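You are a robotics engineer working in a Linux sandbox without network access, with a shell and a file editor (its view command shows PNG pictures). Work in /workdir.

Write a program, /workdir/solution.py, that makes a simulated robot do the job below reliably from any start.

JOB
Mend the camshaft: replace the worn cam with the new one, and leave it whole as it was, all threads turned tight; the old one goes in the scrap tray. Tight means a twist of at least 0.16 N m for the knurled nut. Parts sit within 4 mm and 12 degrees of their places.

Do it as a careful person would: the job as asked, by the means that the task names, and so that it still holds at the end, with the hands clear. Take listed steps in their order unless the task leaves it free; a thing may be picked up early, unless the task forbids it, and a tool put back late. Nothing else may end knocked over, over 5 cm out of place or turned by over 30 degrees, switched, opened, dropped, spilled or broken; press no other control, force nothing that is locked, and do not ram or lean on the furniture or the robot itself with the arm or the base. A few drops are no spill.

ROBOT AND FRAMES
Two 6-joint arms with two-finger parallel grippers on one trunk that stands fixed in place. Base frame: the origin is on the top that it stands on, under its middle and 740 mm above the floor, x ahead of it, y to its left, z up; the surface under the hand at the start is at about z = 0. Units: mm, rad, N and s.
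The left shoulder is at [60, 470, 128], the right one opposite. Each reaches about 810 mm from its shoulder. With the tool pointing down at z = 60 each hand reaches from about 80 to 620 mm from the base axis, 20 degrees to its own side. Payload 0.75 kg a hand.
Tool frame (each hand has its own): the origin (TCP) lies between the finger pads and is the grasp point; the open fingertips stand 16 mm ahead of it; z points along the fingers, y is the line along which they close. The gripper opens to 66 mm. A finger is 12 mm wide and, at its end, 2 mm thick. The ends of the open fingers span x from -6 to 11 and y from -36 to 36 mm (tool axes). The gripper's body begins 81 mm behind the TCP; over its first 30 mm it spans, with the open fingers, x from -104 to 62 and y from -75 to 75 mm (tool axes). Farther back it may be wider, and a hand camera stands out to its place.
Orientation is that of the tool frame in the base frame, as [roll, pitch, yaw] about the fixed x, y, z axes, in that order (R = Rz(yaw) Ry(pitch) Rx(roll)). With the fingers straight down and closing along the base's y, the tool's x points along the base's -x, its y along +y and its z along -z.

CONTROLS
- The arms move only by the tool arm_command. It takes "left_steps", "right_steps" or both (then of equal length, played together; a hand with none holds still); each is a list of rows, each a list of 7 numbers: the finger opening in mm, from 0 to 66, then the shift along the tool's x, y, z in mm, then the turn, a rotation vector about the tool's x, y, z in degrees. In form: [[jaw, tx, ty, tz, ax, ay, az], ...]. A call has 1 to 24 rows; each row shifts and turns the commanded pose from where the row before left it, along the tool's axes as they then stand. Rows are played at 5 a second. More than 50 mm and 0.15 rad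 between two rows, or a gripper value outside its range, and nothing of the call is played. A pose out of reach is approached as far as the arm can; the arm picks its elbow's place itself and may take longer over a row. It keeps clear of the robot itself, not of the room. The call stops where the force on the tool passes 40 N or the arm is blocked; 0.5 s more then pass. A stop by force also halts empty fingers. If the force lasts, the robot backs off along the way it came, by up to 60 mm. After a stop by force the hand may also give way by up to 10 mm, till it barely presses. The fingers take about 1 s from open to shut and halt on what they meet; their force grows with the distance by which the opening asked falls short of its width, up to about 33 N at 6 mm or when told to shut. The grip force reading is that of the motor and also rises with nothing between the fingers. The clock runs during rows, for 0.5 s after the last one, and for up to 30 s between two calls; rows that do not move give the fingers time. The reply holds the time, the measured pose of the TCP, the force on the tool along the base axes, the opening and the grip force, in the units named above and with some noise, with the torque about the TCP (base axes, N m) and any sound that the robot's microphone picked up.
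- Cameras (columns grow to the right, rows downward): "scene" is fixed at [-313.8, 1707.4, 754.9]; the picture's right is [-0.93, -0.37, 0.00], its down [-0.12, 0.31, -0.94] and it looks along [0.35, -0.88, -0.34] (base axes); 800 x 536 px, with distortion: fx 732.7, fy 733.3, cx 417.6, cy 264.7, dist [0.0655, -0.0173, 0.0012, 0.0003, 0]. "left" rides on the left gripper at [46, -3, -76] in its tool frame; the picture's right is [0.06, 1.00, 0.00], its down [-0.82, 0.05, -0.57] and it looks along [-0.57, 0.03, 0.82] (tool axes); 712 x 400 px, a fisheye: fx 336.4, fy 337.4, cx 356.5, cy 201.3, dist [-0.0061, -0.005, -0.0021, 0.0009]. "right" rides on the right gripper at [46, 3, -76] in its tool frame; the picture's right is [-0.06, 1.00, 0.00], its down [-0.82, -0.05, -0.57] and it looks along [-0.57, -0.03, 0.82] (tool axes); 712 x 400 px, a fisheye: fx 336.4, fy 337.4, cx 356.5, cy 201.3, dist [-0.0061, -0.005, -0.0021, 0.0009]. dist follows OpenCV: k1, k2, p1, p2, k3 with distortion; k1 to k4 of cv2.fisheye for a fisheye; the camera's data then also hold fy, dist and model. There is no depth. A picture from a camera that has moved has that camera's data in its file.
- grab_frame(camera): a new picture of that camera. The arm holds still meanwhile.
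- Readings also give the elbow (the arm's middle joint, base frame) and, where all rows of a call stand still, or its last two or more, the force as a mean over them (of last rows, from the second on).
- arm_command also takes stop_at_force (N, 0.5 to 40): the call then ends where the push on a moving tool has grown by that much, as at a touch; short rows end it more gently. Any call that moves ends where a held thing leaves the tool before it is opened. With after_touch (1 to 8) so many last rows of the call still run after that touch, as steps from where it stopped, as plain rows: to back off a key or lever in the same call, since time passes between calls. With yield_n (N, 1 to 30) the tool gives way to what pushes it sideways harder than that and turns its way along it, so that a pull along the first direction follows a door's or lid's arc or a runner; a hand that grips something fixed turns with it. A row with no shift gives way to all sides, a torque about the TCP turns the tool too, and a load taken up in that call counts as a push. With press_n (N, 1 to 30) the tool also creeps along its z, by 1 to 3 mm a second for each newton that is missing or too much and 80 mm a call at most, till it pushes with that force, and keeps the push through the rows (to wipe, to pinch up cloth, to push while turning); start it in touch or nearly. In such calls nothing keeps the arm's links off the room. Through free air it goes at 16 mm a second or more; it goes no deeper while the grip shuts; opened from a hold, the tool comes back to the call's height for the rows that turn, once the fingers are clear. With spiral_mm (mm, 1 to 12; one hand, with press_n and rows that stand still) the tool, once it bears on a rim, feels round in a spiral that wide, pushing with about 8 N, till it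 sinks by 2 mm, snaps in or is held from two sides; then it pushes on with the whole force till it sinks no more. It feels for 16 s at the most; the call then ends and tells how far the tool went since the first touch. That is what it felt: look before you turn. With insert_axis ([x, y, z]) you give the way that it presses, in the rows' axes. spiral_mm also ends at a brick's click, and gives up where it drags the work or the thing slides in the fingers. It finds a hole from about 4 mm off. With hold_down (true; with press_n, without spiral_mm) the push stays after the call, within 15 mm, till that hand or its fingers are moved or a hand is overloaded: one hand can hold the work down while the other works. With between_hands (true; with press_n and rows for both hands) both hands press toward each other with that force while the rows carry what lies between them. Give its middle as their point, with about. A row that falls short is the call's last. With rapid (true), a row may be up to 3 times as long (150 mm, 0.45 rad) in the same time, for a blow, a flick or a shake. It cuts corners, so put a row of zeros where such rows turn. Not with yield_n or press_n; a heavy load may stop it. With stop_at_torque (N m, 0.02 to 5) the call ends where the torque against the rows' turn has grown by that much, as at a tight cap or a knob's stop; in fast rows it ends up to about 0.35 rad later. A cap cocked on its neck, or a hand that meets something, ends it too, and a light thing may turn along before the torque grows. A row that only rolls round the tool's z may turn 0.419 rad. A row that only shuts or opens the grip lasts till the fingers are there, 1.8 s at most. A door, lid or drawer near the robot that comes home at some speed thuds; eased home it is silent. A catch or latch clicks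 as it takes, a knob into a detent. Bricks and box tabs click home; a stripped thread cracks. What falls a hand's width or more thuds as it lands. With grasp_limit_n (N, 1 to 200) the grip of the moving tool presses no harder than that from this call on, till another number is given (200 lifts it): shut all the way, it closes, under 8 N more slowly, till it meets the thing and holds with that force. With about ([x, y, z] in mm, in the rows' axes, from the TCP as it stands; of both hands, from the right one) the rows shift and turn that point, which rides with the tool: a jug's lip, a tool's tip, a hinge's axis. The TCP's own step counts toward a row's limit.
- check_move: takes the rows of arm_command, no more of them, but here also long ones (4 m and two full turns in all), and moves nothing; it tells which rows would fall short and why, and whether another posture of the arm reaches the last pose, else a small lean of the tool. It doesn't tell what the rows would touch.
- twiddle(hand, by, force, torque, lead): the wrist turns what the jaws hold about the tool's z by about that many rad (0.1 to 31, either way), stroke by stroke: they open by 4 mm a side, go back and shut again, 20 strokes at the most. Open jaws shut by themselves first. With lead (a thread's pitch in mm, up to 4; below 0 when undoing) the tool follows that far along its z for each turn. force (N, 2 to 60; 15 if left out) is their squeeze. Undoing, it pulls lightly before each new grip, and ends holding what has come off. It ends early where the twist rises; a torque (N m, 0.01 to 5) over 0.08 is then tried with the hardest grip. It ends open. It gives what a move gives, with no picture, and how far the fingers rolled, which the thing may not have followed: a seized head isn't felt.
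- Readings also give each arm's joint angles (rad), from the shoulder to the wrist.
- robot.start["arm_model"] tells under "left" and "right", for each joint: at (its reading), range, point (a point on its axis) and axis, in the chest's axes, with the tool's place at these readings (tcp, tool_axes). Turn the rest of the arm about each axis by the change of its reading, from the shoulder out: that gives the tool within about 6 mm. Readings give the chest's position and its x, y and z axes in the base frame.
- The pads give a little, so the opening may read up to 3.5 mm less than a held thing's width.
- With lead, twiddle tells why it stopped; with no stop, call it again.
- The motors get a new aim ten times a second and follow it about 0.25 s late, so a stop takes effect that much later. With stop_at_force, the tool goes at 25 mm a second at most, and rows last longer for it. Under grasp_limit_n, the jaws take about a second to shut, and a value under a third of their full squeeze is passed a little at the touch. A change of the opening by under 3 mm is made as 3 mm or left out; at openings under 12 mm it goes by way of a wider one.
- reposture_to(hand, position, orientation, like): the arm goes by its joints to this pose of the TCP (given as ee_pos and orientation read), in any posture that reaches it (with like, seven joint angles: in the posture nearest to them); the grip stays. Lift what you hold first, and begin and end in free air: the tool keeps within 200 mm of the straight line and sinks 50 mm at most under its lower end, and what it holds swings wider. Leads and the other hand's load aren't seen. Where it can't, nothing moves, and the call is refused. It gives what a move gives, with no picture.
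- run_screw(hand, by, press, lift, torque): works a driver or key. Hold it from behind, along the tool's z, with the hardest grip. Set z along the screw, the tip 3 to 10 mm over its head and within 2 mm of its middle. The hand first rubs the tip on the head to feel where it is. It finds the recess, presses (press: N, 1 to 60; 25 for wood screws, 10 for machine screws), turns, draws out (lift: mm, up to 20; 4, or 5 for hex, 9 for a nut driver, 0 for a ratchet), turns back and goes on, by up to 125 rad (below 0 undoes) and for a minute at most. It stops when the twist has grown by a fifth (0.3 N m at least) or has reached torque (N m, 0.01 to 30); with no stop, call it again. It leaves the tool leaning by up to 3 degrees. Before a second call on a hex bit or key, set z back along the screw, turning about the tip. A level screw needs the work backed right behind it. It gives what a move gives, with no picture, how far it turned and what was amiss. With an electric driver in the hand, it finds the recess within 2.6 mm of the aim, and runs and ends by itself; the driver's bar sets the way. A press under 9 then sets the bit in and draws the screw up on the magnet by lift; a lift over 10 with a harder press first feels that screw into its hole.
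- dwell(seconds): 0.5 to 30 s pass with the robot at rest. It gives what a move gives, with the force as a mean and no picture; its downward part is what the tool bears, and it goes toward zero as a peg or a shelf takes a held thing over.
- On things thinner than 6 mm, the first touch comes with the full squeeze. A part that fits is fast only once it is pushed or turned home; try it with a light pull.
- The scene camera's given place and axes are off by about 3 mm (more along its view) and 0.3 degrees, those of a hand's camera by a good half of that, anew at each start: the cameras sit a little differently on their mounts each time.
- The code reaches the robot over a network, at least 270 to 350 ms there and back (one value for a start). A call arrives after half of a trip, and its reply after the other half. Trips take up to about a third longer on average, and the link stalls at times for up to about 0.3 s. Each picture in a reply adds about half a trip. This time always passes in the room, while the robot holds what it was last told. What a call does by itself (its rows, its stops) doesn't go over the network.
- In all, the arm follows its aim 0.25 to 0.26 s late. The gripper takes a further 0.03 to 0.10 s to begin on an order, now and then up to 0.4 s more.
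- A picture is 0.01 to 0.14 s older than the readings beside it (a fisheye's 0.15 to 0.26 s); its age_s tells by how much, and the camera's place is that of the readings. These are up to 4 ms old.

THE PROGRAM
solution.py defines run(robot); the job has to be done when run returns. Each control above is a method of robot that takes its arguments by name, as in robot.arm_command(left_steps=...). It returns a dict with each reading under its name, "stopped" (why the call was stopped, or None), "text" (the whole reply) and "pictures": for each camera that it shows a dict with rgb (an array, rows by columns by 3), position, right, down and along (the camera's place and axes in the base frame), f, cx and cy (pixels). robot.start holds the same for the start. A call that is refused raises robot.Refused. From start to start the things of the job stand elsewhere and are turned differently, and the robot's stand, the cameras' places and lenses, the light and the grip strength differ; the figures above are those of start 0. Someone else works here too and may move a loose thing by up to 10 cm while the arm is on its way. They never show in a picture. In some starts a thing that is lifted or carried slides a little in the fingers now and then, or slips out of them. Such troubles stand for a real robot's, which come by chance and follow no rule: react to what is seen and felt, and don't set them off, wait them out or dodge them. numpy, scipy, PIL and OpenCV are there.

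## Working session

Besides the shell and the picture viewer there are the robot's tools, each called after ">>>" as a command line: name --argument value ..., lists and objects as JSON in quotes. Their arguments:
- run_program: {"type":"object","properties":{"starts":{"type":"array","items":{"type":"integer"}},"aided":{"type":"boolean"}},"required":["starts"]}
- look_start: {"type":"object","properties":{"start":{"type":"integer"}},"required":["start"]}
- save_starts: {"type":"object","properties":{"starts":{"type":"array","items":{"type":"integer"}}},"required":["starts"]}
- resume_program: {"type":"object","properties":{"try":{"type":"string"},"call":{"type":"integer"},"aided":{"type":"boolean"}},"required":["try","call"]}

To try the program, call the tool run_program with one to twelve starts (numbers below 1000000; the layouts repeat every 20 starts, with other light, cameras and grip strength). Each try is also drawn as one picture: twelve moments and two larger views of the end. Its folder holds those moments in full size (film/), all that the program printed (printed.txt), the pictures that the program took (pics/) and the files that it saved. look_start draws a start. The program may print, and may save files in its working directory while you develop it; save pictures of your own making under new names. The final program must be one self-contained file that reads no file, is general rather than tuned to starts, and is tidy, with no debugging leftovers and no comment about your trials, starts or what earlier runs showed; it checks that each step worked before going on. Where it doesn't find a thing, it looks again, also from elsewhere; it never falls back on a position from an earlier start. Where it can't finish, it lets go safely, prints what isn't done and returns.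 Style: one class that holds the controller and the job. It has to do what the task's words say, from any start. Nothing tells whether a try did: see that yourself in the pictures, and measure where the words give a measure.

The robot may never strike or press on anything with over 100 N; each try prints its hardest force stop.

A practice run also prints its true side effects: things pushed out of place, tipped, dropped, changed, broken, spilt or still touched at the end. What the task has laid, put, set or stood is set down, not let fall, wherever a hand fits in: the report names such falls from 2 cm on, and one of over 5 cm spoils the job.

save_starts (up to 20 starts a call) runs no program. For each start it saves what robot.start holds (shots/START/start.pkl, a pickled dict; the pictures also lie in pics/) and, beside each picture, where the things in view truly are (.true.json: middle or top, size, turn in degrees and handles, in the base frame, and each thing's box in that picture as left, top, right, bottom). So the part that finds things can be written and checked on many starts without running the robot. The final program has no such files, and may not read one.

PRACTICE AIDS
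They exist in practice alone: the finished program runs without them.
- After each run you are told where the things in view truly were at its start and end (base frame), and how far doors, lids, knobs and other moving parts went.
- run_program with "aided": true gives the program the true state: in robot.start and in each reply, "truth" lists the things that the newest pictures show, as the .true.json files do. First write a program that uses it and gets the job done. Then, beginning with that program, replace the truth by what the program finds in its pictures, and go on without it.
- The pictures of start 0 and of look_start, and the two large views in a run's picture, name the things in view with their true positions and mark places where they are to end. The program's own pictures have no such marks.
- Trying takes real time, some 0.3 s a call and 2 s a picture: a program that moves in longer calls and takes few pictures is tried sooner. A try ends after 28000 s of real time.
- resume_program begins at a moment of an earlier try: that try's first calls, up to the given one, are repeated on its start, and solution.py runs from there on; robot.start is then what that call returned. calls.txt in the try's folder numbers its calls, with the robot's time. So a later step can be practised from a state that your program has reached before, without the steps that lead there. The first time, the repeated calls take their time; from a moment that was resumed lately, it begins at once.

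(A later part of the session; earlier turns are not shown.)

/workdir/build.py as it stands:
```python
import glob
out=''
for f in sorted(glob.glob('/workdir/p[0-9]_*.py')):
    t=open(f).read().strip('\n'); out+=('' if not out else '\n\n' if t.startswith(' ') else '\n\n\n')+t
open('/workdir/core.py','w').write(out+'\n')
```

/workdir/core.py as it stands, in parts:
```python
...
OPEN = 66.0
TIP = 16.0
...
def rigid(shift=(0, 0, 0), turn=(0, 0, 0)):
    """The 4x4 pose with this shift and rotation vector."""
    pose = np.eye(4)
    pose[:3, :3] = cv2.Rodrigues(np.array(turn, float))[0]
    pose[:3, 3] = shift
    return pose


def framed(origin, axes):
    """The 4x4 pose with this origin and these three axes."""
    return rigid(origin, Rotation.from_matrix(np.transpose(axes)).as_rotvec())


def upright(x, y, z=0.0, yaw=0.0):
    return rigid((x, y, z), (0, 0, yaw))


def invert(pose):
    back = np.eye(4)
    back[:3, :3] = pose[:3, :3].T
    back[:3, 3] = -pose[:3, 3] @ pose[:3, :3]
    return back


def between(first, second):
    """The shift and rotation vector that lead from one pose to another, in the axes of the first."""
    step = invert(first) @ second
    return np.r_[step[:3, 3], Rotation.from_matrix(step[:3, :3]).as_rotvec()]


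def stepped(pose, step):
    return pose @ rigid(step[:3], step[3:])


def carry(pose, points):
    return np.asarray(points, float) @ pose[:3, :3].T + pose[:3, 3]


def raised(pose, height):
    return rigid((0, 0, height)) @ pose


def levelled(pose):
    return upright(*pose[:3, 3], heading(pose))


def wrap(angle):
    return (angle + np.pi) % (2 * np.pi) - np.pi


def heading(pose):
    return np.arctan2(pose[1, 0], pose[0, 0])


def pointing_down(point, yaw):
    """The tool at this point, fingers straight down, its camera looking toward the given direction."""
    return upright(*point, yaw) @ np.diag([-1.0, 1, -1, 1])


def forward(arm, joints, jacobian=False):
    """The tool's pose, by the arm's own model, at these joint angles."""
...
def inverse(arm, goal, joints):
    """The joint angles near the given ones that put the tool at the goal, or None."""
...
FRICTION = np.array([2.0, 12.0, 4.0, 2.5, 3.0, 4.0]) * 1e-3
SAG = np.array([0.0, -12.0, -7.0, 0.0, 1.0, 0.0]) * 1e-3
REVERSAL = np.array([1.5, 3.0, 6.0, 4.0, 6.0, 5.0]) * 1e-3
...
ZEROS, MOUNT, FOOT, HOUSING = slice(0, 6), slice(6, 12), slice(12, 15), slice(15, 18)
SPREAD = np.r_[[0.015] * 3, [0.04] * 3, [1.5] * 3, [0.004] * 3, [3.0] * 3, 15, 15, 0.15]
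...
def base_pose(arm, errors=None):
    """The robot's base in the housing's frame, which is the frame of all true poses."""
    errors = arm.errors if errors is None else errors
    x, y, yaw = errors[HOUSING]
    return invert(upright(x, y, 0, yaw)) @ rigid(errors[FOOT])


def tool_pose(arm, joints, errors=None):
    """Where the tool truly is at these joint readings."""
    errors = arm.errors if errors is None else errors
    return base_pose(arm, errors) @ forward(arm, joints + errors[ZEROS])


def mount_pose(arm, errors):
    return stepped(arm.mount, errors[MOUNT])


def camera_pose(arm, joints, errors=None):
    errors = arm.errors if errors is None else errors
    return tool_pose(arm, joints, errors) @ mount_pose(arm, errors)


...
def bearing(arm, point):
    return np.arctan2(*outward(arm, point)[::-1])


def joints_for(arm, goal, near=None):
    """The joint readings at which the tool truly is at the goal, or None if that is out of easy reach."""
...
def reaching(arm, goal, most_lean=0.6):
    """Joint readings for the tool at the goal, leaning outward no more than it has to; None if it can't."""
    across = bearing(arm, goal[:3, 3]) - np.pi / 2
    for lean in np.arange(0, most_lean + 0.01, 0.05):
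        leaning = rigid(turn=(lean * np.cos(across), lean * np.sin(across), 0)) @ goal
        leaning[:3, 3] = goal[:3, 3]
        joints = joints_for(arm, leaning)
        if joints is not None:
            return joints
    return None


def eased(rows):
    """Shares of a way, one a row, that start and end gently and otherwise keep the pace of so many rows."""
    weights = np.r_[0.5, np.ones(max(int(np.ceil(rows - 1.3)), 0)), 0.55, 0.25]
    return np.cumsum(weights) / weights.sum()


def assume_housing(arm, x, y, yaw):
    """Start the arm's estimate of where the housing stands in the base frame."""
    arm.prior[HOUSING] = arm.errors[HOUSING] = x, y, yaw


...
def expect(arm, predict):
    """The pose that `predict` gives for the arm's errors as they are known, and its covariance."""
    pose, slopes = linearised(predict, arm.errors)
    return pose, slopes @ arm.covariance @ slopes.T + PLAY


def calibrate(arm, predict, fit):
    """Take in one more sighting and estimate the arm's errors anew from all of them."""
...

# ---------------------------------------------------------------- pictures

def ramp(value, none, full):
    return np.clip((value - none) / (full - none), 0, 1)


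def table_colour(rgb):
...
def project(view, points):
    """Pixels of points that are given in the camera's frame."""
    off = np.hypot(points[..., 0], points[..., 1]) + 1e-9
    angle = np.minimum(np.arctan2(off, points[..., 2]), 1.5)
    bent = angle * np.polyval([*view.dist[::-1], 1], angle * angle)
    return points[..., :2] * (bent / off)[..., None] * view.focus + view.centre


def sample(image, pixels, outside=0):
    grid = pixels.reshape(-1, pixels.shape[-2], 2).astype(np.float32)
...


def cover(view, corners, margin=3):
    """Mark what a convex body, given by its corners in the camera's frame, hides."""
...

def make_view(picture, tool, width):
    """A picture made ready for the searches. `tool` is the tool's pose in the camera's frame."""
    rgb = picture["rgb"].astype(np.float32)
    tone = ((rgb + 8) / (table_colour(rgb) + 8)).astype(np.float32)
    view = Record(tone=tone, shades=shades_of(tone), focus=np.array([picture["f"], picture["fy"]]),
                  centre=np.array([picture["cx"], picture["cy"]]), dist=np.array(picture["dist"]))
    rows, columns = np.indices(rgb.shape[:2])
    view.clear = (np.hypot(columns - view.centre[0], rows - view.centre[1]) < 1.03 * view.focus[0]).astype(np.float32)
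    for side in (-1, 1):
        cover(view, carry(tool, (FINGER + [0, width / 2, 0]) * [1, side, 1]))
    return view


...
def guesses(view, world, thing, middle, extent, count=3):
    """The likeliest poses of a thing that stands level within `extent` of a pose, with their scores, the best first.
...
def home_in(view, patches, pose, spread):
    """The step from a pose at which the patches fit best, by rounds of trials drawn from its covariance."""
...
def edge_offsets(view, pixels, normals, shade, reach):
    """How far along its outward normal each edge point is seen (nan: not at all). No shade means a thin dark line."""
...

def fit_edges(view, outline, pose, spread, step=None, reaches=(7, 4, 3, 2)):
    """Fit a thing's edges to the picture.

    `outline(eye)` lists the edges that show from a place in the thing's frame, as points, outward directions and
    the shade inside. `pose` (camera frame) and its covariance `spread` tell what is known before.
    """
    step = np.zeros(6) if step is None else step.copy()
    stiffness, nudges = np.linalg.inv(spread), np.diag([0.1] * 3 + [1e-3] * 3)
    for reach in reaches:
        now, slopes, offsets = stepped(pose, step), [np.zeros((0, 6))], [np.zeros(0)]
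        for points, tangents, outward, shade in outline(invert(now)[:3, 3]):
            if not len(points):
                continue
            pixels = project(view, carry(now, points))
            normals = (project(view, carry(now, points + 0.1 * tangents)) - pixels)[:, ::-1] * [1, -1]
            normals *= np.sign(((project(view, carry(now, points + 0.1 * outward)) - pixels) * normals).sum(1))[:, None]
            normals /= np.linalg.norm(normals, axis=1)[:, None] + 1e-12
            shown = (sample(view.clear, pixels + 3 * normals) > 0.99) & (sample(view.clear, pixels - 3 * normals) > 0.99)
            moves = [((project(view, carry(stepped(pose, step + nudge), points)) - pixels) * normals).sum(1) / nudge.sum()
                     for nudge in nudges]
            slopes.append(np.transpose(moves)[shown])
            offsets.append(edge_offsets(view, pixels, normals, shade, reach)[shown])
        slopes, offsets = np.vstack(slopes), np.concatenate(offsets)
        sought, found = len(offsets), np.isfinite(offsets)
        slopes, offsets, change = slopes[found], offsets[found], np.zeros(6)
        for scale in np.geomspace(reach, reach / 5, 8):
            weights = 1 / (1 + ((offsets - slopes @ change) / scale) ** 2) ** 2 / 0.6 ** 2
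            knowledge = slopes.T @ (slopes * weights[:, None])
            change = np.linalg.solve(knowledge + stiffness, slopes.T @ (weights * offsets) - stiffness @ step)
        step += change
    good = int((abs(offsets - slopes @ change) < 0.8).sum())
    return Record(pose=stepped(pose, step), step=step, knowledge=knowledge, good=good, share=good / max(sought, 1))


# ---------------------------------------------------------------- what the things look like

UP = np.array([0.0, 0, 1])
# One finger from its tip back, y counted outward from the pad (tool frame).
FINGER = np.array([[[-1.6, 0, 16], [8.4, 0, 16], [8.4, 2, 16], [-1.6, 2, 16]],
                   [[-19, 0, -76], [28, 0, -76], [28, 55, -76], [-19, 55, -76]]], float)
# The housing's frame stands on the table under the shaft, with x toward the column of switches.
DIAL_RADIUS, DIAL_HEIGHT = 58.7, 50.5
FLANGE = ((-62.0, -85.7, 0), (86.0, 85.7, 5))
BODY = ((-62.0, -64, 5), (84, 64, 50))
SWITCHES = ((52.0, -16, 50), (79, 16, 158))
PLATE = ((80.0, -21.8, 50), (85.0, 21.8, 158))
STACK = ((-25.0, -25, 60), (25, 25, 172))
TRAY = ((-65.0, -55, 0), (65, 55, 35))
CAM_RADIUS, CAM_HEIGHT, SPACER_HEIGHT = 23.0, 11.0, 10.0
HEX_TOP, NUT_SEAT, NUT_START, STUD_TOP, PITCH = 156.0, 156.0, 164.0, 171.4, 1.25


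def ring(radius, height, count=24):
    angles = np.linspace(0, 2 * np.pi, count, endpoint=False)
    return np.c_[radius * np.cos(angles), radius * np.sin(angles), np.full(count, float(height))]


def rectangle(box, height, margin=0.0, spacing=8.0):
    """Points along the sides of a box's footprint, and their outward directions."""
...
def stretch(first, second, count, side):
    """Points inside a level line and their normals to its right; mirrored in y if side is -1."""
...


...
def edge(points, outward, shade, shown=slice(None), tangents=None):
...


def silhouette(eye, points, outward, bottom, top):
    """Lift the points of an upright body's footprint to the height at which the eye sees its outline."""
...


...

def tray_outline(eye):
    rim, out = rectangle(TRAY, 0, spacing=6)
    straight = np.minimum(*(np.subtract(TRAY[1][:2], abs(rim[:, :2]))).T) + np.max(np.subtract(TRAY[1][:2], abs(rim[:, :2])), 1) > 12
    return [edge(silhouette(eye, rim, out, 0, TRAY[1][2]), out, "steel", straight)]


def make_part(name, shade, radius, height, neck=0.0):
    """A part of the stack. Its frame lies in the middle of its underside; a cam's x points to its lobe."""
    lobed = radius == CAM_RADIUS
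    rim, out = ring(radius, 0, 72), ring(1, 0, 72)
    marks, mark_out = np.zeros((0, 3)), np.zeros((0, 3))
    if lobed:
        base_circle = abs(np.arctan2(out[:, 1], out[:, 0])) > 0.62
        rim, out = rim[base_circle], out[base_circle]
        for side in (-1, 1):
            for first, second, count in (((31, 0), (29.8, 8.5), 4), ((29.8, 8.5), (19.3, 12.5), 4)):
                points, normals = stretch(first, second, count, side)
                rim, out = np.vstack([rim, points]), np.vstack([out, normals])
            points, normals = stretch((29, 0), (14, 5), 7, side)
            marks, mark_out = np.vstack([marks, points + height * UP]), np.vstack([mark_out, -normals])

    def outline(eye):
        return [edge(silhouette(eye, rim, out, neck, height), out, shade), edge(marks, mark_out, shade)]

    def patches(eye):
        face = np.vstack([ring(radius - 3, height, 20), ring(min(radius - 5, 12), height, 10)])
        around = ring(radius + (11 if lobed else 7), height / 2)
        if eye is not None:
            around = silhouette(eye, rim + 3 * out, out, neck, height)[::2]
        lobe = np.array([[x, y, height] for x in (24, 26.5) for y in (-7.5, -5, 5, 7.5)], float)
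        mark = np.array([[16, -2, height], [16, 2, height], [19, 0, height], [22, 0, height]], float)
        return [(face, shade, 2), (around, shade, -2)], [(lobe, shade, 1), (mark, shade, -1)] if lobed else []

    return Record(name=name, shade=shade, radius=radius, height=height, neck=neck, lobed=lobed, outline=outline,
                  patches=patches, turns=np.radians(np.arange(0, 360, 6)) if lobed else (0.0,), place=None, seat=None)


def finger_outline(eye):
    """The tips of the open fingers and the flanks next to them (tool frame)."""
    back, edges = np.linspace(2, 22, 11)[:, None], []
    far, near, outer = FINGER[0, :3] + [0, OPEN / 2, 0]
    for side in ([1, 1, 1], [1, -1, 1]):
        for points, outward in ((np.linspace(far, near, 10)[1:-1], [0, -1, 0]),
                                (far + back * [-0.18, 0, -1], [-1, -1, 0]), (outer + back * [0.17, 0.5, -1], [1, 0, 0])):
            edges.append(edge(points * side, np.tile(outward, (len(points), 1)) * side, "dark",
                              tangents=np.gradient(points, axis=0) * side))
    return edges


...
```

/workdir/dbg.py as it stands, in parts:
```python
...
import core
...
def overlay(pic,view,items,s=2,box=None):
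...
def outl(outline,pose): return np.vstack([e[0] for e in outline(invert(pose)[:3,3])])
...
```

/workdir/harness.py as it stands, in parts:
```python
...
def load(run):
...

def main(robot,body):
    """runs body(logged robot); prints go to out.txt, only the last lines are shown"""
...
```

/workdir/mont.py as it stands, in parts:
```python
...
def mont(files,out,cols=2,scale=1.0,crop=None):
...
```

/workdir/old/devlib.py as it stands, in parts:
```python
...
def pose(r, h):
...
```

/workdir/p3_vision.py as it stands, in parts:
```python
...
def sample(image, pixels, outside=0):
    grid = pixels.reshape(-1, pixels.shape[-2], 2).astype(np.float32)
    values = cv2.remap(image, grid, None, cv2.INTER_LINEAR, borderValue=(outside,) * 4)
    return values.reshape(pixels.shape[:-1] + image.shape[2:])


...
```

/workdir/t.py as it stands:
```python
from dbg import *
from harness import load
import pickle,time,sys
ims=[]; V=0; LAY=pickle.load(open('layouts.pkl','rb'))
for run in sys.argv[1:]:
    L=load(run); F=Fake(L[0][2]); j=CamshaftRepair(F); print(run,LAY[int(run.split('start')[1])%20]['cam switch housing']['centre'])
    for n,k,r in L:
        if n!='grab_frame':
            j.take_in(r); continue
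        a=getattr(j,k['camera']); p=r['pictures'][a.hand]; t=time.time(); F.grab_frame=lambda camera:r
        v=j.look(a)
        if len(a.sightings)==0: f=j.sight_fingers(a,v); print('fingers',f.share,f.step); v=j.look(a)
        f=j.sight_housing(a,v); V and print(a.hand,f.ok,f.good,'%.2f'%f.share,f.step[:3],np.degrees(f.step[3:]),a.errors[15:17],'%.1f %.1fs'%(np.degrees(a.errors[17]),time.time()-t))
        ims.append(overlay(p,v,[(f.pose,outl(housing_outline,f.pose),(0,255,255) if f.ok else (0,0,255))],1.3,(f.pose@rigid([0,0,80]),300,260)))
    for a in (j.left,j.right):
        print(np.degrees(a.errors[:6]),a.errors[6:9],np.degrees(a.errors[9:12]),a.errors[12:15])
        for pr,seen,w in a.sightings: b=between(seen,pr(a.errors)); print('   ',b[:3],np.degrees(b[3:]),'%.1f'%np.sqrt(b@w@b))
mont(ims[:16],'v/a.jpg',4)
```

```bash
cd /workdir && python3 - <<'E'
import re
s=open('p3_vision.py').read()
a=s.index('def fit_edges')
s=s[:a]+'''def fit_edges(view, outline, pose, spread, step=None, reaches=(7, 4, 3, 2)):
    """Fit a thing's edges to the picture.

    `outline(eye)` lists the edges that show from a place in the thing's frame. `pose` (camera frame) and its covariance
    `spread` tell what is known before. Blur shifts each kind of edge a little, and that is fitted along with the pose.
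    """
    step = np.zeros(6) if step is None else step.copy()
    nudges = np.diag([0.1] * 3 + [1e-3] * 3)
    for reach in reaches:
        now = stepped(pose, step)
        edges = outline(invert(now)[:3, 3])
        slopes, offsets = [np.zeros((0, 6 + len(edges)))], [np.zeros(0)]
        for (points, tangents, outward, shade), kind in zip(edges, np.eye(len(edges))):
            if not len(points):
                continue
            pixels = project(view, carry(now, points))
            normals = (project(view, carry(now, points + 0.1 * tangents)) - pixels)[:, ::-1] * [1, -1]
            normals *= np.sign(((project(view, carry(now, points + 0.1 * outward)) - pixels) * normals).sum(1))[:, None]
            normals /= np.linalg.norm(normals, axis=1)[:, None] + 1e-12
            shown = (sample(view.clear, pixels + 3 * normals) > 0.99) & (sample(view.clear, pixels - 3 * normals) > 0.99)
            moves = [((project(view, carry(stepped(pose, step + nudge), points)) - pixels) * normals).sum(1) / nudge.sum()
                     for nudge in nudges]
            slopes.append(np.c_[np.transpose(moves), np.tile(kind * bool(shade), (len(points), 1))][shown])
            offsets.append(edge_offsets(view, pixels, normals, shade, reach)[shown])
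        slopes, offsets = np.vstack(slopes), np.concatenate(offsets)
        sought, found = len(offsets), np.isfinite(offsets)
        slopes, offsets, change = slopes[found], offsets[found], np.zeros(slopes.shape[1])
        stiffness = np.eye(len(change)) / BLUR ** 2
        stiffness[:6, :6] = np.linalg.inv(spread)
        for scale in np.geomspace(reach, reach / 5, 8):
            weights = 1 / (1 + ((offsets - slopes @ change) / scale) ** 2) ** 2 / 0.6 ** 2
            knowledge = slopes.T @ (slopes * weights[:, None])
            change = np.linalg.solve(knowledge + stiffness, slopes.T @ (weights * offsets) - stiffness[:, :6] @ step)
        step += change[:6]
    knowledge = knowledge[:6, :6] - knowledge[:6, 6:] @ np.linalg.solve((knowledge + stiffness)[6:, 6:], knowledge[6:, :6])
    good = int((abs(offsets - slopes @ change) < 0.8).sum())
    return Record(pose=stepped(pose, step), step=step, knowledge=knowledge, good=good, share=good / max(sought, 1))


def fit_thing(view, thing, pose, spread):
    """Fit a thing near a pose (camera frame): by its colours if the pose is rough, then by its edges."""
    rough = np.sqrt(np.trace(spread[:3, :3])) > 2
    step = home_in(view, sum(thing.patches(invert(pose)[:3, 3]), []), pose, spread) if rough else None
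    fit = fit_edges(view, thing.outline, pose, spread, step)
    fit.sure = fit.share > 0.6 and fit.good > thing.least_edges
    return fit
'''
s=s.replace('''# ---------------------------------------------------------------- pictures

''','''# ---------------------------------------------------------------- pictures

BLUR = 0.3


''')
s=s.replace('''def make_view(''','''def unmasked(view):
    return Record(**{**vars(view), "clear": np.ones_like(view.clear)})


def make_view(''')
open('p3_vision.py','w').write(s)

s=open('p4_shapes.py').read()
s=s.replace('''TRAY = ((-65.0, -55, 0), (65, 55, 35))
CAM_RADIUS, CAM_HEIGHT, SPACER_HEIGHT = 23.0, 11.0, 10.0
''','''TRAY = ((-65.0, -55, 0), (65, 55, 35))
TRAY_FLOOR = 4.0
TRAY_WALLS = [((-65, -55, 0), (-59, 55, 35)), ((59, -55, 0), (65, 55, 35)),
              ((-65, -55, 0), (65, -49, 35)), ((-65, 49, 0), (65, 55, 35))]
POLE = ((-150.0, -42, 0), (42, 42, 400))
CAM_RADIUS = 23.0
''')
a=s.index('def tray_outline'); b=s.index('def finger_outline')
s=s[:a]+'''def tray_outline(eye):
    rim, out = rectangle(TRAY, 0, spacing=6)
    off_the_corners = (TRAY[1][:2] - abs(rim[:, :2])).max(1) > 12
    return [edge(silhouette(eye, rim, out, 0, TRAY[1][2]), out, "steel", off_the_corners)]


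def make_housing():
    return Record(name="camshaft unit", outline=housing_outline, patches=housing_patches, radius=DIAL_RADIUS,
                  turns=np.radians(np.arange(-60, 61, 6)), least_edges=45, place=np.eye(4),
                  boxes=[FLANGE, BODY, SWITCHES, PLATE, STACK])


def make_tray():
    return Record(name="scrap tray", outline=tray_outline, patches=tray_patches, radius=TRAY[1][0],
                  turns=np.radians(np.arange(-90, 90, 6)), least_edges=24, place=None, boxes=TRAY_WALLS)


def make_part(name, shade, radius, height, seat, dial=None, neck=0.0):
    """A part of the stack, with the height of its seat and, for a cam, the angle that the chart gives it on the dial.

    Its frame lies in the middle of its underside; a cam's x points to its lobe.
    """
    lobed = dial is not None
    rim, out = ring(radius, 0, 72), ring(1, 0, 72)
    marks, mark_out = np.zeros((0, 3)), np.zeros((0, 3))
    if lobed:
        base_circle = abs(np.arctan2(out[:, 1], out[:, 0])) > 0.62
        rim, out = rim[base_circle], out[base_circle]
        for side in (-1, 1):
            for first, second, count in (((31, 0), (29.8, 8.5), 4), ((29.8, 8.5), (19.3, 12.5), 4)):
                points, normals = stretch(first, second, count, side)
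                rim, out = np.vstack([rim, points]), np.vstack([out, normals])
            points, normals = stretch((29, 0), (14, 5), 7, side)
            marks, mark_out = np.vstack([marks, points + height * UP]), np.vstack([mark_out, -normals])

    def outline(eye):
        return [edge(silhouette(eye, rim, out, neck, height), out, shade), edge(marks, mark_out, shade)]

    def patches(eye):
        face = np.vstack([ring(radius - 3, height, 20), ring(min(radius - 5, 12), height, 10)])
        around = ring(radius + (11 if lobed else 7), height / 2)
        if eye is not None:
            around = silhouette(eye, rim + 3 * out, out, neck, height)[::2]
        lobe = np.array([[x, y, height] for x in (24, 26.5) for y in (-7.5, -5, 5, 7.5)], float)
        mark = np.array([[16, -2, height], [16, 2, height], [19, 0, height], [22, 0, height]], float)
        return [(face, shade, 2), (around, shade, -2)], [(lobe, shade, 1), (mark, shade, -1)] if lobed else []

    lobe_way = np.radians(180 + dial) if lobed else 0.0
    return Record(name=name, shade=shade, radius=radius, height=height, neck=neck, lobed=lobed, outline=outline,
                  patches=patches, turns=np.radians(np.arange(0, 360, 6)) if lobed else (0.0,), least_edges=30,
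                  boxes=[((-radius, -radius, 0), (31 if lobed else radius, radius, height))],
                  seat=upright(0, 0, seat, lobe_way), grip_turn=-wrap(2 * lobe_way) / 4, place=None)


'''+s[b:]+'''

def hand_points(width):
    """Points on the underside of a hand that is open this wide (tool frame)."""
    fingers = [(x * (1 + back / 45), side * (width / 2 + 3 + 0.55 * back), TIP - back)
               for back in (0, 12, 24, 36, 52, 70) for x in (-6, 11) for side in (-1, 1)]
    body = [(x, y, -72) for x in np.linspace(-106, 68, 8) for y in np.linspace(-77, 77, 7)]
    return np.array(fingers + body)


def gap_to_box(points, box):
    return np.linalg.norm(np.maximum(np.maximum(box[0] - points, points - box[1]), 0), axis=-1)


def gripping(part, place, turn):
    """The tool's pose for holding a part that lies at this place, turned by so much against it."""
    tool = pointing_down((0, 0, TIP + part.neck + 1.5), turn)
    return place @ tool @ rigid((0 if part.neck else -2, 0, 0))
'''
open('p4_shapes.py','w').write(s)

s=open('p2_arms.py').read()
s=s.replace('''        joints = joints_for(arm, leaning)
        if joints is not None:
            return joints''','''        joints = joints_for(arm, leaning)
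        if joints is not None and joints[2] > arm.limits[2, 0] + 0.1:
            return joints''')
open('p2_arms.py','w').write(s)
E
cat > p5_ctrl.py <<'E'
# ---------------------------------------------------------------- the job

# Where a hand looks over the table from and where it waits: x, y (to the hand's own side) and z in the base frame.
LOOKOUTS = ((120, 330, 320), (260, 250, 320), (180, 120, 310), (380, 170, 310), (20, 200, 310))
REST = (260, 470, 330)
# The map of the table: the size of a cell, and how far it reaches from the shaft.
CELL, MAP_REACH = 5.0, 600.0
TALL = 270.0
# A part's underside is free of the shaft at this height.
ABOVE_STUD = 186.0


class Stuck(Exception):
    """The job cannot go on."""


class Dropped(Exception):
    """A part has left the fingers."""


class CamshaftRepair:
    def __init__(self, robot):
        self.robot = robot
        self.left, self.right = self.describe("left", 1), self.describe("right", -1)
        self.take_in(robot.start)
        self.housing, self.tray = make_housing(), make_tray()
        self.nut = make_part("nut", "golden", 17, 17, NUT_SEAT, neck=3)
        self.upper_parts = [make_part("yellow cam", "golden", CAM_RADIUS, 11, 143, dial=60),
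                            make_part("upper spacer", "grey", 16, 10, 133),
                            make_part("green cam", "green", CAM_RADIUS, 11, 122.4, dial=300),
                            make_part("lower spacer", "grey", 16, 10, 112.2)]
        self.worn = make_part("worn cam", "red", CAM_RADIUS, 11, 101.4, dial=120)
        self.new = make_part("new cam", "red", CAM_RADIUS, 11, 101.4, dial=120)
        self.things = [self.housing, self.tray, self.nut, *self.upper_parts, self.worn, self.new]
        self.bare = self.room = self.busy = None

    # ------------------------------------------------------------ moving

    def describe(self, hand, side):
        start = self.robot.start
        model = start["arm_model"][hand]
        chest = rigid(start["chest position"])
        limits = np.array(model["range"])
        real = limits[:, 1] > limits[:, 0]
        axes, points = np.array(model["axis"])[real], carry(chest, model["point"])[real]
        limits = limits[real] + [0.08, -0.08]
        limits[2, 0] = 0.4
        picture = start["pictures"][hand]
        camera = framed(picture["position"], [picture["right"], picture["down"], picture["along"]])
        return Record(
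            hand=hand, side=side, real=real, limits=limits, rest=np.array(model["at"])[real], points=points,
            shoulder=points[1], axes=axes / np.linalg.norm(axes, axis=1)[:, None],
            tool=chest @ framed(model["tcp"], model["tool_axes"]), mount=invert(self.read_pose(start, hand)) @ camera,
            prior=np.zeros(len(SPREAD)), errors=np.zeros(len(SPREAD)), covariance=np.diag(SPREAD ** 2), sightings=[],
            sag=SAG.copy(), slip=np.zeros(6), aim=None, jaw=OPEN, load=None, grip=None)

    @staticmethod
    def read_pose(reply, hand):
        return rigid(reply[hand + "_ee_pos"], Rotation.from_euler("xyz", reply[hand + "_orientation"]).as_rotvec())

    def take_in(self, reply):
        self.reply = reply
        for arm in (self.left, self.right):
            rough = np.array(reply[arm.hand + "_joint angles"])[arm.real]
            fine = inverse(arm, self.read_pose(reply, arm.hand), rough)
            arm.joints = rough if fine is None else fine
            arm.width = reply[arm.hand + "_width"]

    @staticmethod
    def where(arm):
        return tool_pose(arm, arm.joints)

    def anchor(self, arm):
        """Make the commanded pose, from which all rows count, a known one."""
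        aim = forward(arm, arm.joints + arm.sag)
        like = np.zeros(len(arm.real))
        like[arm.real] = arm.joints
        self.take_in(self.robot.reposture_to(
            hand=arm.hand, position=aim[:3, 3].tolist(),
            orientation=Rotation.from_matrix(aim[:3, :3]).as_euler("xyz").tolist(), like=like.tolist()))
        arm.aim = aim

    def command(self, arm, steps, **options):
        """Play steps (shift and rotation vector in the tool's axes). Tells whether they ran to their end."""
        for first in range(0, len(steps), 24):
            batch = steps[first:first + 24]
            rows = [[float(arm.jaw), *map(float, step[:3]), *map(float, np.degrees(step[3:]))] for step in batch]
            self.take_in(self.robot.arm_command(**{arm.hand + "_steps": rows}, **options))
            for step in batch:
                arm.aim = arm.aim @ rigid(step[:3], step[3:])
            cut_short = self.reply["stopped"] or any("out of reach" in key for key in self.reply)
            if cut_short:
                self.anchor(arm)
            if arm.load and arm.width < 2 * arm.load.radius - 8:
                arm.load.place, arm.load = levelled(self.where(arm) @ arm.grip), None
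                raise Dropped
            if cut_short:
                return False
        return True

    def follow(self, arm, path, learn):
        """Run through joint readings, aiming beyond each by the joints' sag and friction."""
        steps, joints, aim = [], arm.joints, arm.aim
        for after in path:
            arm.slip = np.clip(arm.slip + (after - joints) / REVERSAL, -1, 1)
            goal = forward(arm, after + arm.sag + FRICTION * arm.slip)
            for parts in range(int(max(np.linalg.norm(between(aim, goal).reshape(2, 3), axis=1) / [48, 0.145])) + 1, 0, -1):
                steps.append(between(aim, goal) / parts)
                aim = aim @ rigid(steps[-1][:3], steps[-1][3:])
            joints = after
        done = self.command(arm, steps)
        if done:
            arm.sag += learn * (path[-1] - arm.joints)
        return done

    def swing(self, arm, joints):
        """Go by the joints to these readings."""
        trace = [forward(arm, q) for q in np.linspace(arm.joints, joints, 7)]
        size = sum(np.linalg.norm(between(*pair).reshape(2, 3), axis=1) for pair in zip(trace, trace[1:]))
        return self.follow(arm, [arm.joints + part * (joints - arm.joints) for part in eased(max(size / [42, 0.135]))], 0.4)

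    def slide(self, arm, goal, speed=60.0, learn=0.5):
        """Go along a straight line to a true pose nearby; the speed is in mm/s."""
        here = self.where(arm)
        way = between(here, goal)
        path = [arm.joints]
        for part in eased(max(np.linalg.norm(way.reshape(2, 3), axis=1) / [speed / 5, 0.1])):
            path.append(joints_for(arm, here @ rigid(way[:3] * part, way[3:] * part), path[-1] + arm.errors[ZEROS]))
            if path[-1] is None:
                raise Stuck("a place is out of the arm's reach")
        return self.follow(arm, path[1:], learn)

    def set_jaw(self, arm, opening):
        arm.jaw = min(opening, OPEN)
        self.command(arm, [np.zeros(6)])

    def clearance(self, poses, width=OPEN, but=None):
        """For each pose of a hand, how far it stays from everything that stands on the table."""
        poses = np.reshape(poses, (-1, 4, 4))
        points = hand_points(width) @ poses[:, :3, :3].transpose(0, 2, 1) + poses[:, None, :3, 3]
        room = ndimage.map_coordinates(self.room, np.moveaxis(points[..., :2] + MAP_REACH, -1, 0) / CELL, order=1)
        gaps = [np.hypot(room, np.maximum(points[..., 2] - TALL, 0)),
                gap_to_box(carry(invert(base_pose(self.left)), points), POLE)]
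        for thing in self.things:
            if thing.place is not None and thing is not but:
                local = carry(invert(thing.place), points)
                gaps += [gap_to_box(local, box) for box in thing.boxes]
        return np.min(gaps, axis=(0, 2))

    def route(self, arm, goal):
        """The joint readings at both ends of a swing to above the goal, no higher than it takes to clear everything."""
        here, best = self.where(arm), (-1, None)
        for height in (0, 70, 120, 170, 215, 250, 300, 330):
            ends = [reaching(arm, raised(pose, max(height - pose[2, 3], 0))) for pose in (here, goal)]
            if height <= here[2, 3] + 5:
                ends[0] = arm.joints
            if ends[0] is None or ends[1] is None:
                break
            path = np.array([tool_pose(arm, joints) for joints in np.linspace(*ends, 25)])
            gap = min(self.clearance(path).min(), path[:, 2, 3].min() - TIP - 10)
            if gap > best[0] + 3:
                best = gap, ends
            if gap > 20:
                break
        if best[1] is None:
            raise Stuck("a place is out of the arm's reach")
        return best[1]

    def travel(self, arm, goal):
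        """Take a hand to a pose in free air, with the other hand out of its way."""
        if self.busy not in (None, arm):
            self.retire(self.busy)
        self.busy = arm
        for _ in range(3):
            start, end = self.route(arm, goal)
            bottom = reaching(arm, goal)
            if ((start is arm.joints or self.slide(arm, tool_pose(arm, start), 150)) and self.swing(arm, end)
                    and (np.allclose(end, bottom) or self.slide(arm, tool_pose(arm, bottom), 150))):
                return
        raise Stuck(f"something is in the way of the {arm.hand} arm")

    @staticmethod
    def station(arm, place, yaw):
        """The true pose of a hand at one of its lookouts or at rest."""
        return base_pose(arm) @ pointing_down(np.multiply(place, (1, arm.side, 1)), yaw * arm.side)

    def retire(self, arm):
        self.travel(arm, self.station(arm, REST, -0.5))
        self.busy = None
E
cat > p6_see.py <<'E'
    # ------------------------------------------------------------ seeing

    def look(self, arm):
        picture = self.robot.grab_frame(camera=arm.hand)["pictures"][arm.hand]
        tool = invert(mount_pose(arm, arm.errors))
        view = make_view(picture, tool, arm.width)
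        given = framed(picture["position"], [picture["right"], picture["down"], picture["along"]])
        joints = inverse(arm, given @ invert(arm.mount), arm.joints)
        view.arm, view.joints = arm, arm.joints if joints is None else joints
        if arm.load:
            self.sight_load(view)
            reach = arm.load.boxes[0][1][0] + 1
            cover(view, carry(tool @ arm.grip, [ring(reach, 0), ring(reach, arm.load.height)]))
        return view

    @staticmethod
    def world_in(view):
        return invert(camera_pose(view.arm, view.joints))

    @staticmethod
    def sight_fingers(view):
        """Learn from the open fingers how the camera sits on the hand."""
        def predict(errors):
            return invert(mount_pose(view.arm, errors))

        fit = fit_edges(unmasked(view), finger_outline, *expect(view.arm, predict), reaches=(14, 8, 4, 2))
        if fit.share > 0.7:
            calibrate(view.arm, predict, fit)

    def sight_housing(self, view):
        """Learn from the housing where the hand truly is. Tells whether it was seen."""
        arm, joints = view.arm, view.joints

        def predict(errors):
            return invert(camera_pose(arm, joints, errors))

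        fit = fit_thing(view, self.housing, *expect(arm, predict))
        if fit.sure:
            calibrate(arm, predict, fit)
        return fit.sure

    def discover_housing(self, view):
        """Search a view for the housing, with nothing known of its place."""
        arm = view.arm
        base = self.world_in(view) @ base_pose(arm)
        for _, guess in guesses(view, base, self.housing, upright(280, 0), 280):
            assume_housing(arm, *guess[:2, 3], heading(guess))
            if self.sight_housing(view):
                return True
        return False

    def sight_load(self, view):
        """Learn how the held part sits in the fingers."""
        arm = view.arm
        mount = mount_pose(arm, arm.errors)
        axes = np.kron(np.eye(2), arm.grip[:3, :3])
        spread = axes.T @ np.diag([3, 1.5, 2.5, 0.01, 0.04, 0.1]) ** 2 @ axes
        fit = fit_thing(unmasked(view), arm.load, invert(mount) @ arm.grip, spread)
        view.shows_load = fit.sure
        if fit.sure:
            arm.grip = mount @ fit.pose

    def sight(self, view, thing, near, extent):
        """Search a view for a loose thing within so far of a place, and note where it is. Tells whether it was seen."""
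        world = self.world_in(view)
        others = [other.place for other in self.things[1:] if other is not thing and other.place is not None]
        for score, guess in guesses(view, world, thing, levelled(near), extent):
            if score < 0.35 or any(np.linalg.norm(guess[:3, 3] - place[:3, 3]) < 20 for place in others):
                continue
            fit = fit_thing(view, thing, world @ guess, np.diag([4, 4, 3, 0.01, 0.01, 0.15]) ** 2)
            if fit.sure:
                thing.place = levelled(invert(world) @ fit.pose)
                return True
        return False

    def sight_anywhere(self, view, thing):
        return self.sight(view, thing, base_pose(view.arm) @ upright(220, 0), 420)

    @staticmethod
    def viewpoint(place, yaw, back, height):
        """A pose from which the hand's camera looks down on a place."""
        return pointing_down((*place[:2, 3], height), yaw) @ rigid((back, 0, 0))

    def survey(self, arm):
        """Find the housing with this hand and look at it from several sides. Gives the views that were taken."""
        views, found = [], False
        for count, lookout in enumerate(LOOKOUTS):
            if found and count > 2:
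                break
            self.swing(arm, reaching(arm, self.station(arm, lookout, -np.pi / 2)))
            if not views:
                self.sight_fingers(self.look(arm))
            views.append(self.look(arm))
            found = found or self.discover_housing(views[-1]) and views[-1]
        if not found:
            raise Stuck("the camshaft unit was not found")
        for view in views:
            if view is not found:
                self.sight_housing(view)
        for turn, back in ((0, 40), (1.5, 40), (-1.5, 40)) if arm is self.left else ((0.5, 150), (-0.5, 150)):
            joints = reaching(arm, self.viewpoint(np.eye(4), bearing(arm, np.zeros(3)) + turn, back, 290))
            if joints is not None and self.swing(arm, joints):
                views.append(self.look(arm))
                self.sight_housing(views[-1])
        return views

    def map_table(self, views):
        """Note how far each spot lies from anything but bare table, and from anything large, which may be tall."""
        line = np.arange(-MAP_REACH, MAP_REACH + 1, CELL)
        cells = np.stack([*np.meshgrid(line, line, indexing="ij"), np.zeros((len(line),) * 2)], -1)
        bare = np.zeros(cells.shape[:2], bool)
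        for view in views:
            world = self.world_in(view)
            steep = np.linalg.norm(cells - invert(world)[:3, 3], axis=2) < 2.2 * invert(world)[2, 3]
            bare |= steep & (sample(view.shades["table"] * view.clear, project(view, carry(world, cells))) > 0.6)
        bare = ndimage.binary_closing(ndimage.binary_opening(bare))
        unknown = ~bare
        for thing, box in ((self.housing, FLANGE), (self.tray, TRAY), (self.new, self.new.boxes[0])):
            unknown &= gap_to_box(carry(invert(thing.place), cells), box) > 15
        self.bare = ndimage.distance_transform_edt(bare) * CELL
        self.room = np.maximum(ndimage.distance_transform_edt(ndimage.distance_transform_edt(unknown) < 7) - 7, 0) * CELL

    def get_bearings(self):
        views = []
        for arm in (self.right, self.left):
            self.anchor(arm)
            self.swing(arm, reaching(arm, self.station(arm, REST, -0.5)))
        views += self.survey(self.right)
        self.swing(self.right, reaching(self.right, self.station(self.right, REST, -0.5)))
        views += self.survey(self.left)
        self.busy = self.left
        for thing in (self.tray, self.new):
            if not any(self.sight_anywhere(view, thing) for view in views):
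                raise Stuck(f"the {thing.name} was not found")
        self.map_table(views)
E
python3 build.py
cat > solution.py <<'E'
exec(open('/workdir/core.py').read()); exec(open('/workdir/harness.py').read())
np.set_printoptions(precision=1,suppress=True,linewidth=200)
def run(robot): main(robot,body)
def body(r):
    j=CamshaftRepair(r); j.get_bearings()
    print(len(j.left.sightings),len(j.right.sightings),j.reply['time'])
E
```

```text
(no output)
```

>>> run_program --starts '[34]' --aided true

```text
start 34: the program ran to its end; ended at 49 s after 29 calls; force stops 0; side effects: none; picture: runs/011_start34/film.png
truly, at the start (base frame, mm): blue cam middle [141.0, 40.0, 65.0], turned -90.0 degrees; white cam middle [147.0, 43.0, 86.0], turned 150.0 degrees; cam spacer middle [145.0, 40.0, 97.0], turned -90.0 degrees; new cam middle [4.0, -112.0, 6.0], turned -58.0 degrees; green cam middle [143.0, 43.0, 128.0], turned -150.0 degrees; cam spacer middle [145.0, 40.0, 138.0], turned -90.0 degrees; yellow cam middle [143.0, 37.0, 149.0], turned -30.0 degrees; knurled nut middle [145.0, 40.0, 165.0], turned -90.0 degrees; worn cam middle [147.0, 37.0, 107.0], turned 30.0 degrees; scrap tray top [257.0, -194.0, 4.0], turned -90.0 degrees; cam switch housing middle [157.0, 40.0, 85.0], turned -90.0 degrees; scrap tray middle [257.0, -194.0, 18.0], turned -90.0 degrees; timing chart middle [370.0, 327.0, 133.0], turned -94.0 degrees
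truly, at the end (base frame, mm): blue cam middle [141.0, 40.0, 65.0], turned -90.0 degrees; cam spacer middle [145.0, 40.0, 76.0], turned -90.0 degrees; white cam middle [147.0, 43.0, 86.0], turned 150.0 degrees; cam spacer middle [145.0, 40.0, 97.0], turned -90.0 degrees; new cam middle [4.0, -112.0, 6.0], turned -58.0 degrees; green cam middle [143.0, 43.0, 128.0], turned -150.0 degrees; cam spacer middle [145.0, 40.0, 138.0], turned -90.0 degrees; yellow cam middle [143.0, 37.0, 149.0], turned -30.0 degrees; knurled nut middle [145.0, 40.0, 165.0], turned -90.0 degrees; worn cam middle [147.0, 37.0, 107.0], turned 30.0 degrees; scrap tray top [257.0, -194.0, 4.0], turned -90.0 degrees; cam switch housing middle [157.0, 40.0, 85.0], turned -90.0 degrees; scrap tray middle [257.0, -194.0, 18.0], turned -90.0 degrees; timing chart middle [370.0, 327.0, 133.0], turned -94.0 degrees
cv2.error: OpenCV(4.12.0) /io/opencv/modules/imgproc/src/imgwarp.cpp:1713: error: (-215:Assertion failed) dst.cols < SHRT_MAX && dst.rows < SHRT_MAX && src.cols < SHRT_MAX && src.rows < SHRT_MAX in function 'remap'
```

```bash
cd /workdir && python3 - <<'E'
s=open('p3_vision.py').read()
s=s.replace('''    values = cv2.remap(image, grid, None, cv2.INTER_LINEAR, borderValue=(outside,) * 4)
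    return values.reshape(pixels.shape[:-1] + image.shape[2:])''','''    values = [cv2.remap(image, grid[first:first + 30000], None, cv2.INTER_LINEAR, borderValue=(outside,) * 4)
              for first in range(0, len(grid), 30000)]
    return np.concatenate(values).reshape(pixels.shape[:-1] + image.shape[2:])''')
open('p3_vision.py','w').write(s)
open('dbg.py','a').write('''
class EndOfLog(Exception): pass
class Replay:
    """plays logged replies back in order"""
    class Refused(Exception): pass
    def __init__(s,L): s.L=L; s.i=0; s.start=L[0][2]
    def __getattr__(s,name):
        def call(**kw):
            s.i+=1
            if s.i>=len(s.L): raise EndOfLog
            assert s.L[s.i][0]==name,(s.i,s.L[s.i][0],name)
            return s.L[s.i][2]
        return call
import pickle
LAY=pickle.load(open('/workdir/layouts.pkl','rb'))
def true_place(t,shaft):
    """truth record -> pose in the housing frame"""
    if 'top' in t: return upright(t['top'][0]-shaft[0],t['top'][1]-shaft[1],0,np.radians(t['yaw']))
    a=np.radians(t['yaw']-90); c=np.array(t['centre'],float)-[shaft[0],shaft[1],0]
    if t['name'].endswith('cam'): c[:2]-=4*np.array([np.cos(a),np.sin(a)])
    return upright(c[0],c[1],c[2]-t['size'][2]/2,a)
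def shaft_of(run): return np.array(LAY[int(run.split('start')[1])%20]['cam switch housing']['centre'][:2])-[12,0]
def fmt(b): return '%s %s'%(np.round(b[:3],1),np.round(np.degrees(b[3:]),1))
''')
open('t.py','w').write('''from dbg import *
from harness import load
import time,sys
ims=[]
for run in sys.argv[1:]:
    T=LAY[int(run.split('start')[1])%20]; S=shaft_of(run)
    j=CamshaftRepair(Replay(load(run))); t=time.time()
    try: j.get_bearings()
    except Exception as e: print(run,repr(e)); continue
    print(run,len(j.left.sightings),len(j.right.sightings),'%.0fs'%(time.time()-t),*[fmt(between(true_place(T[n],S),th.place)) for n,th in (('scrap tray',j.tray),('new cam',j.new))])
    im=np.dstack([np.where(j.bare>0,200,np.where(j.room>0,120,0)).astype(np.uint8)]*3)
    for n in ('timing chart','scrap tray','new cam','cam switch housing'):
        if n in T:
            t=T[n]; c=np.array(t.get('centre',t.get('top'))[:2])-S; a=np.radians(t['yaw']-90*(n!='scrap tray')*0); R=np.array([[np.cos(a),-np.sin(a)],[np.sin(a),np.cos(a)]])
            cv2.polylines(im,[np.array([((c+R@(np.array(t['size'][:2])*d/2)+MAP_REACH)/CELL)[::-1] for d in ([1,1],[1,-1],[-1,-1],[-1,1])]).round().astype(int)],True,(0,0,255),1)
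    im=cv2.resize(im[::-1,::-1][40:220],None,fx=1.6,fy=1.6); cv2.putText(im,run[4:],(4,16),0,0.6,(0,255,255),1); ims.append(im)
mont(ims,'v/a.png',4)
''')
E
python3 build.py; python3 t.py 011_start34
```

```text
011_start34 7 6 2s [-0.8  0.1 -6.1] [ 0.   0.  89.8] [ 0.5  0.5 -2.5] [0.  0.  0.3]
```

View /workdir/v/a.png

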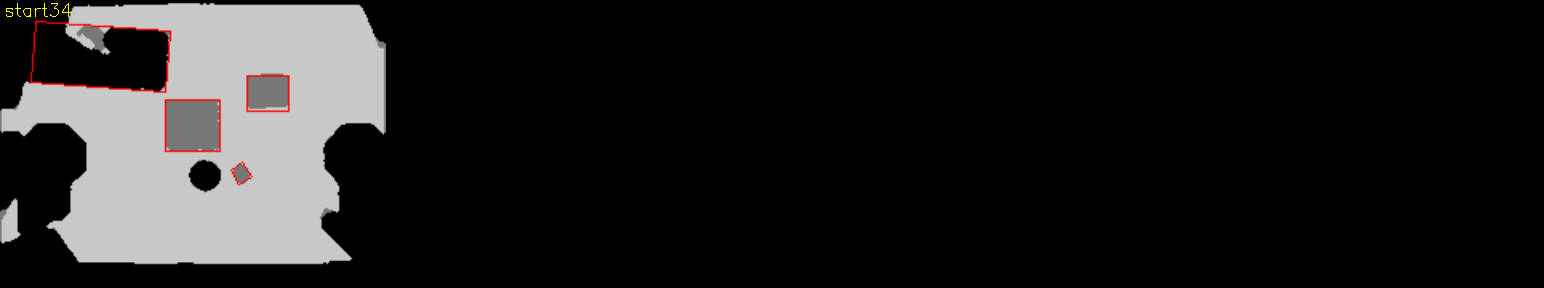

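```bash
cd /workdir && cat > t2.py <<'E'
from dbg import *
from harness import load
import time,sys
ims=[]
for run in sys.argv[1:]:
    T=LAY[int(run.split('start')[1])%20]; S=shaft_of(run); L=load(run)
    j=CamshaftRepair(Replay(L)); V=[]
    ol=j.look
    def look(a):
        v=ol(a); v.pic=L[j.robot.i][2]['pictures'][a.hand]; V.append(v); return v
    j.look=look; j.get_bearings(); tp=true_place(T['scrap tray'],S); print(T['scrap tray'])
    for v in V[1:7]:
        w=j.world_in(v); g=guesses(v,w,j.tray,base_pose(v.arm)@upright(220,0),420)
        f=fit_thing(v,j.tray,w@g[0][1],np.diag([4, 4, 3, 0.01, 0.01, 0.15]) ** 2)
        print([round(s,2) for s,_ in g],fmt(between(tp,g[0][1])),f.good,'%.2f'%f.share,fmt(between(tp,invert(w)@f.pose)))
        ims.append(overlay(v.pic,v,[(f.pose,outl(tray_outline,f.pose),(0,255,255)),(w@tp,outl(tray_outline,w@tp),(0,255,0))],2.5,(w@tp,200,170)))
mont(ims,'v/a.jpg',3)
E
python3 t2.py 011_start34
```

```text
{'name': 'scrap tray', 'centre': [257.0, -194.0, 18.0], 'size': [130.0, 110.0, 35.0], 'yaw': -90.0, 'tilt': 0, 'foot_top_z': [0.0, 35.0], 'box': [83, -11, 207, 105]}
[np.float64(0.78), np.float64(0.8), np.float64(0.66)] [  96.5 -199.6   -3.5] [  0.   0. 180.] 26 0.42 [ 108.4 -204.    -1. ] [  0.2  -0.1 179.8]
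[np.float64(0.93), np.float64(0.74), np.float64(0.74)] [  4.6 -10.   -3.5] [ 0.  0. 90.] 50 0.81 [-0.8  0.1 -6.1] [-0.1 -0.1 89.8]
[np.float64(0.74), np.float64(0.7), np.float64(0.6)] [  91.1 -199.6   -3.5] [  0.   0. 174.] 25 0.40 [  87.1 -203.9   -1.6] [ -0.1  -0.  179.9]
[np.float64(0.76), np.float64(0.81), np.float64(0.59)] [ 101.9 -215.9   -3.5] [  0.   0. 180.] 16 0.26 [ 112.5 -214.3   -1.9] [  0.1  -0.  178.4]
[np.float64(0.92), np.float64(0.71), np.float64(0.69)] [-0.8 11.7 -3.5] [ 0.  0. 96.] 48 0.83 [-1.6  1.5 -6. ] [-0.6 -0.5 89.6]
[np.float64(0.75), np.float64(0.86), np.float64(0.79)] [  98.9 -269.3   -0.2] [  -0.    -0.  -179.2] 19 0.31 [  88.8 -264.5    3.4] [   0.1   -0.1 -176.3]
```

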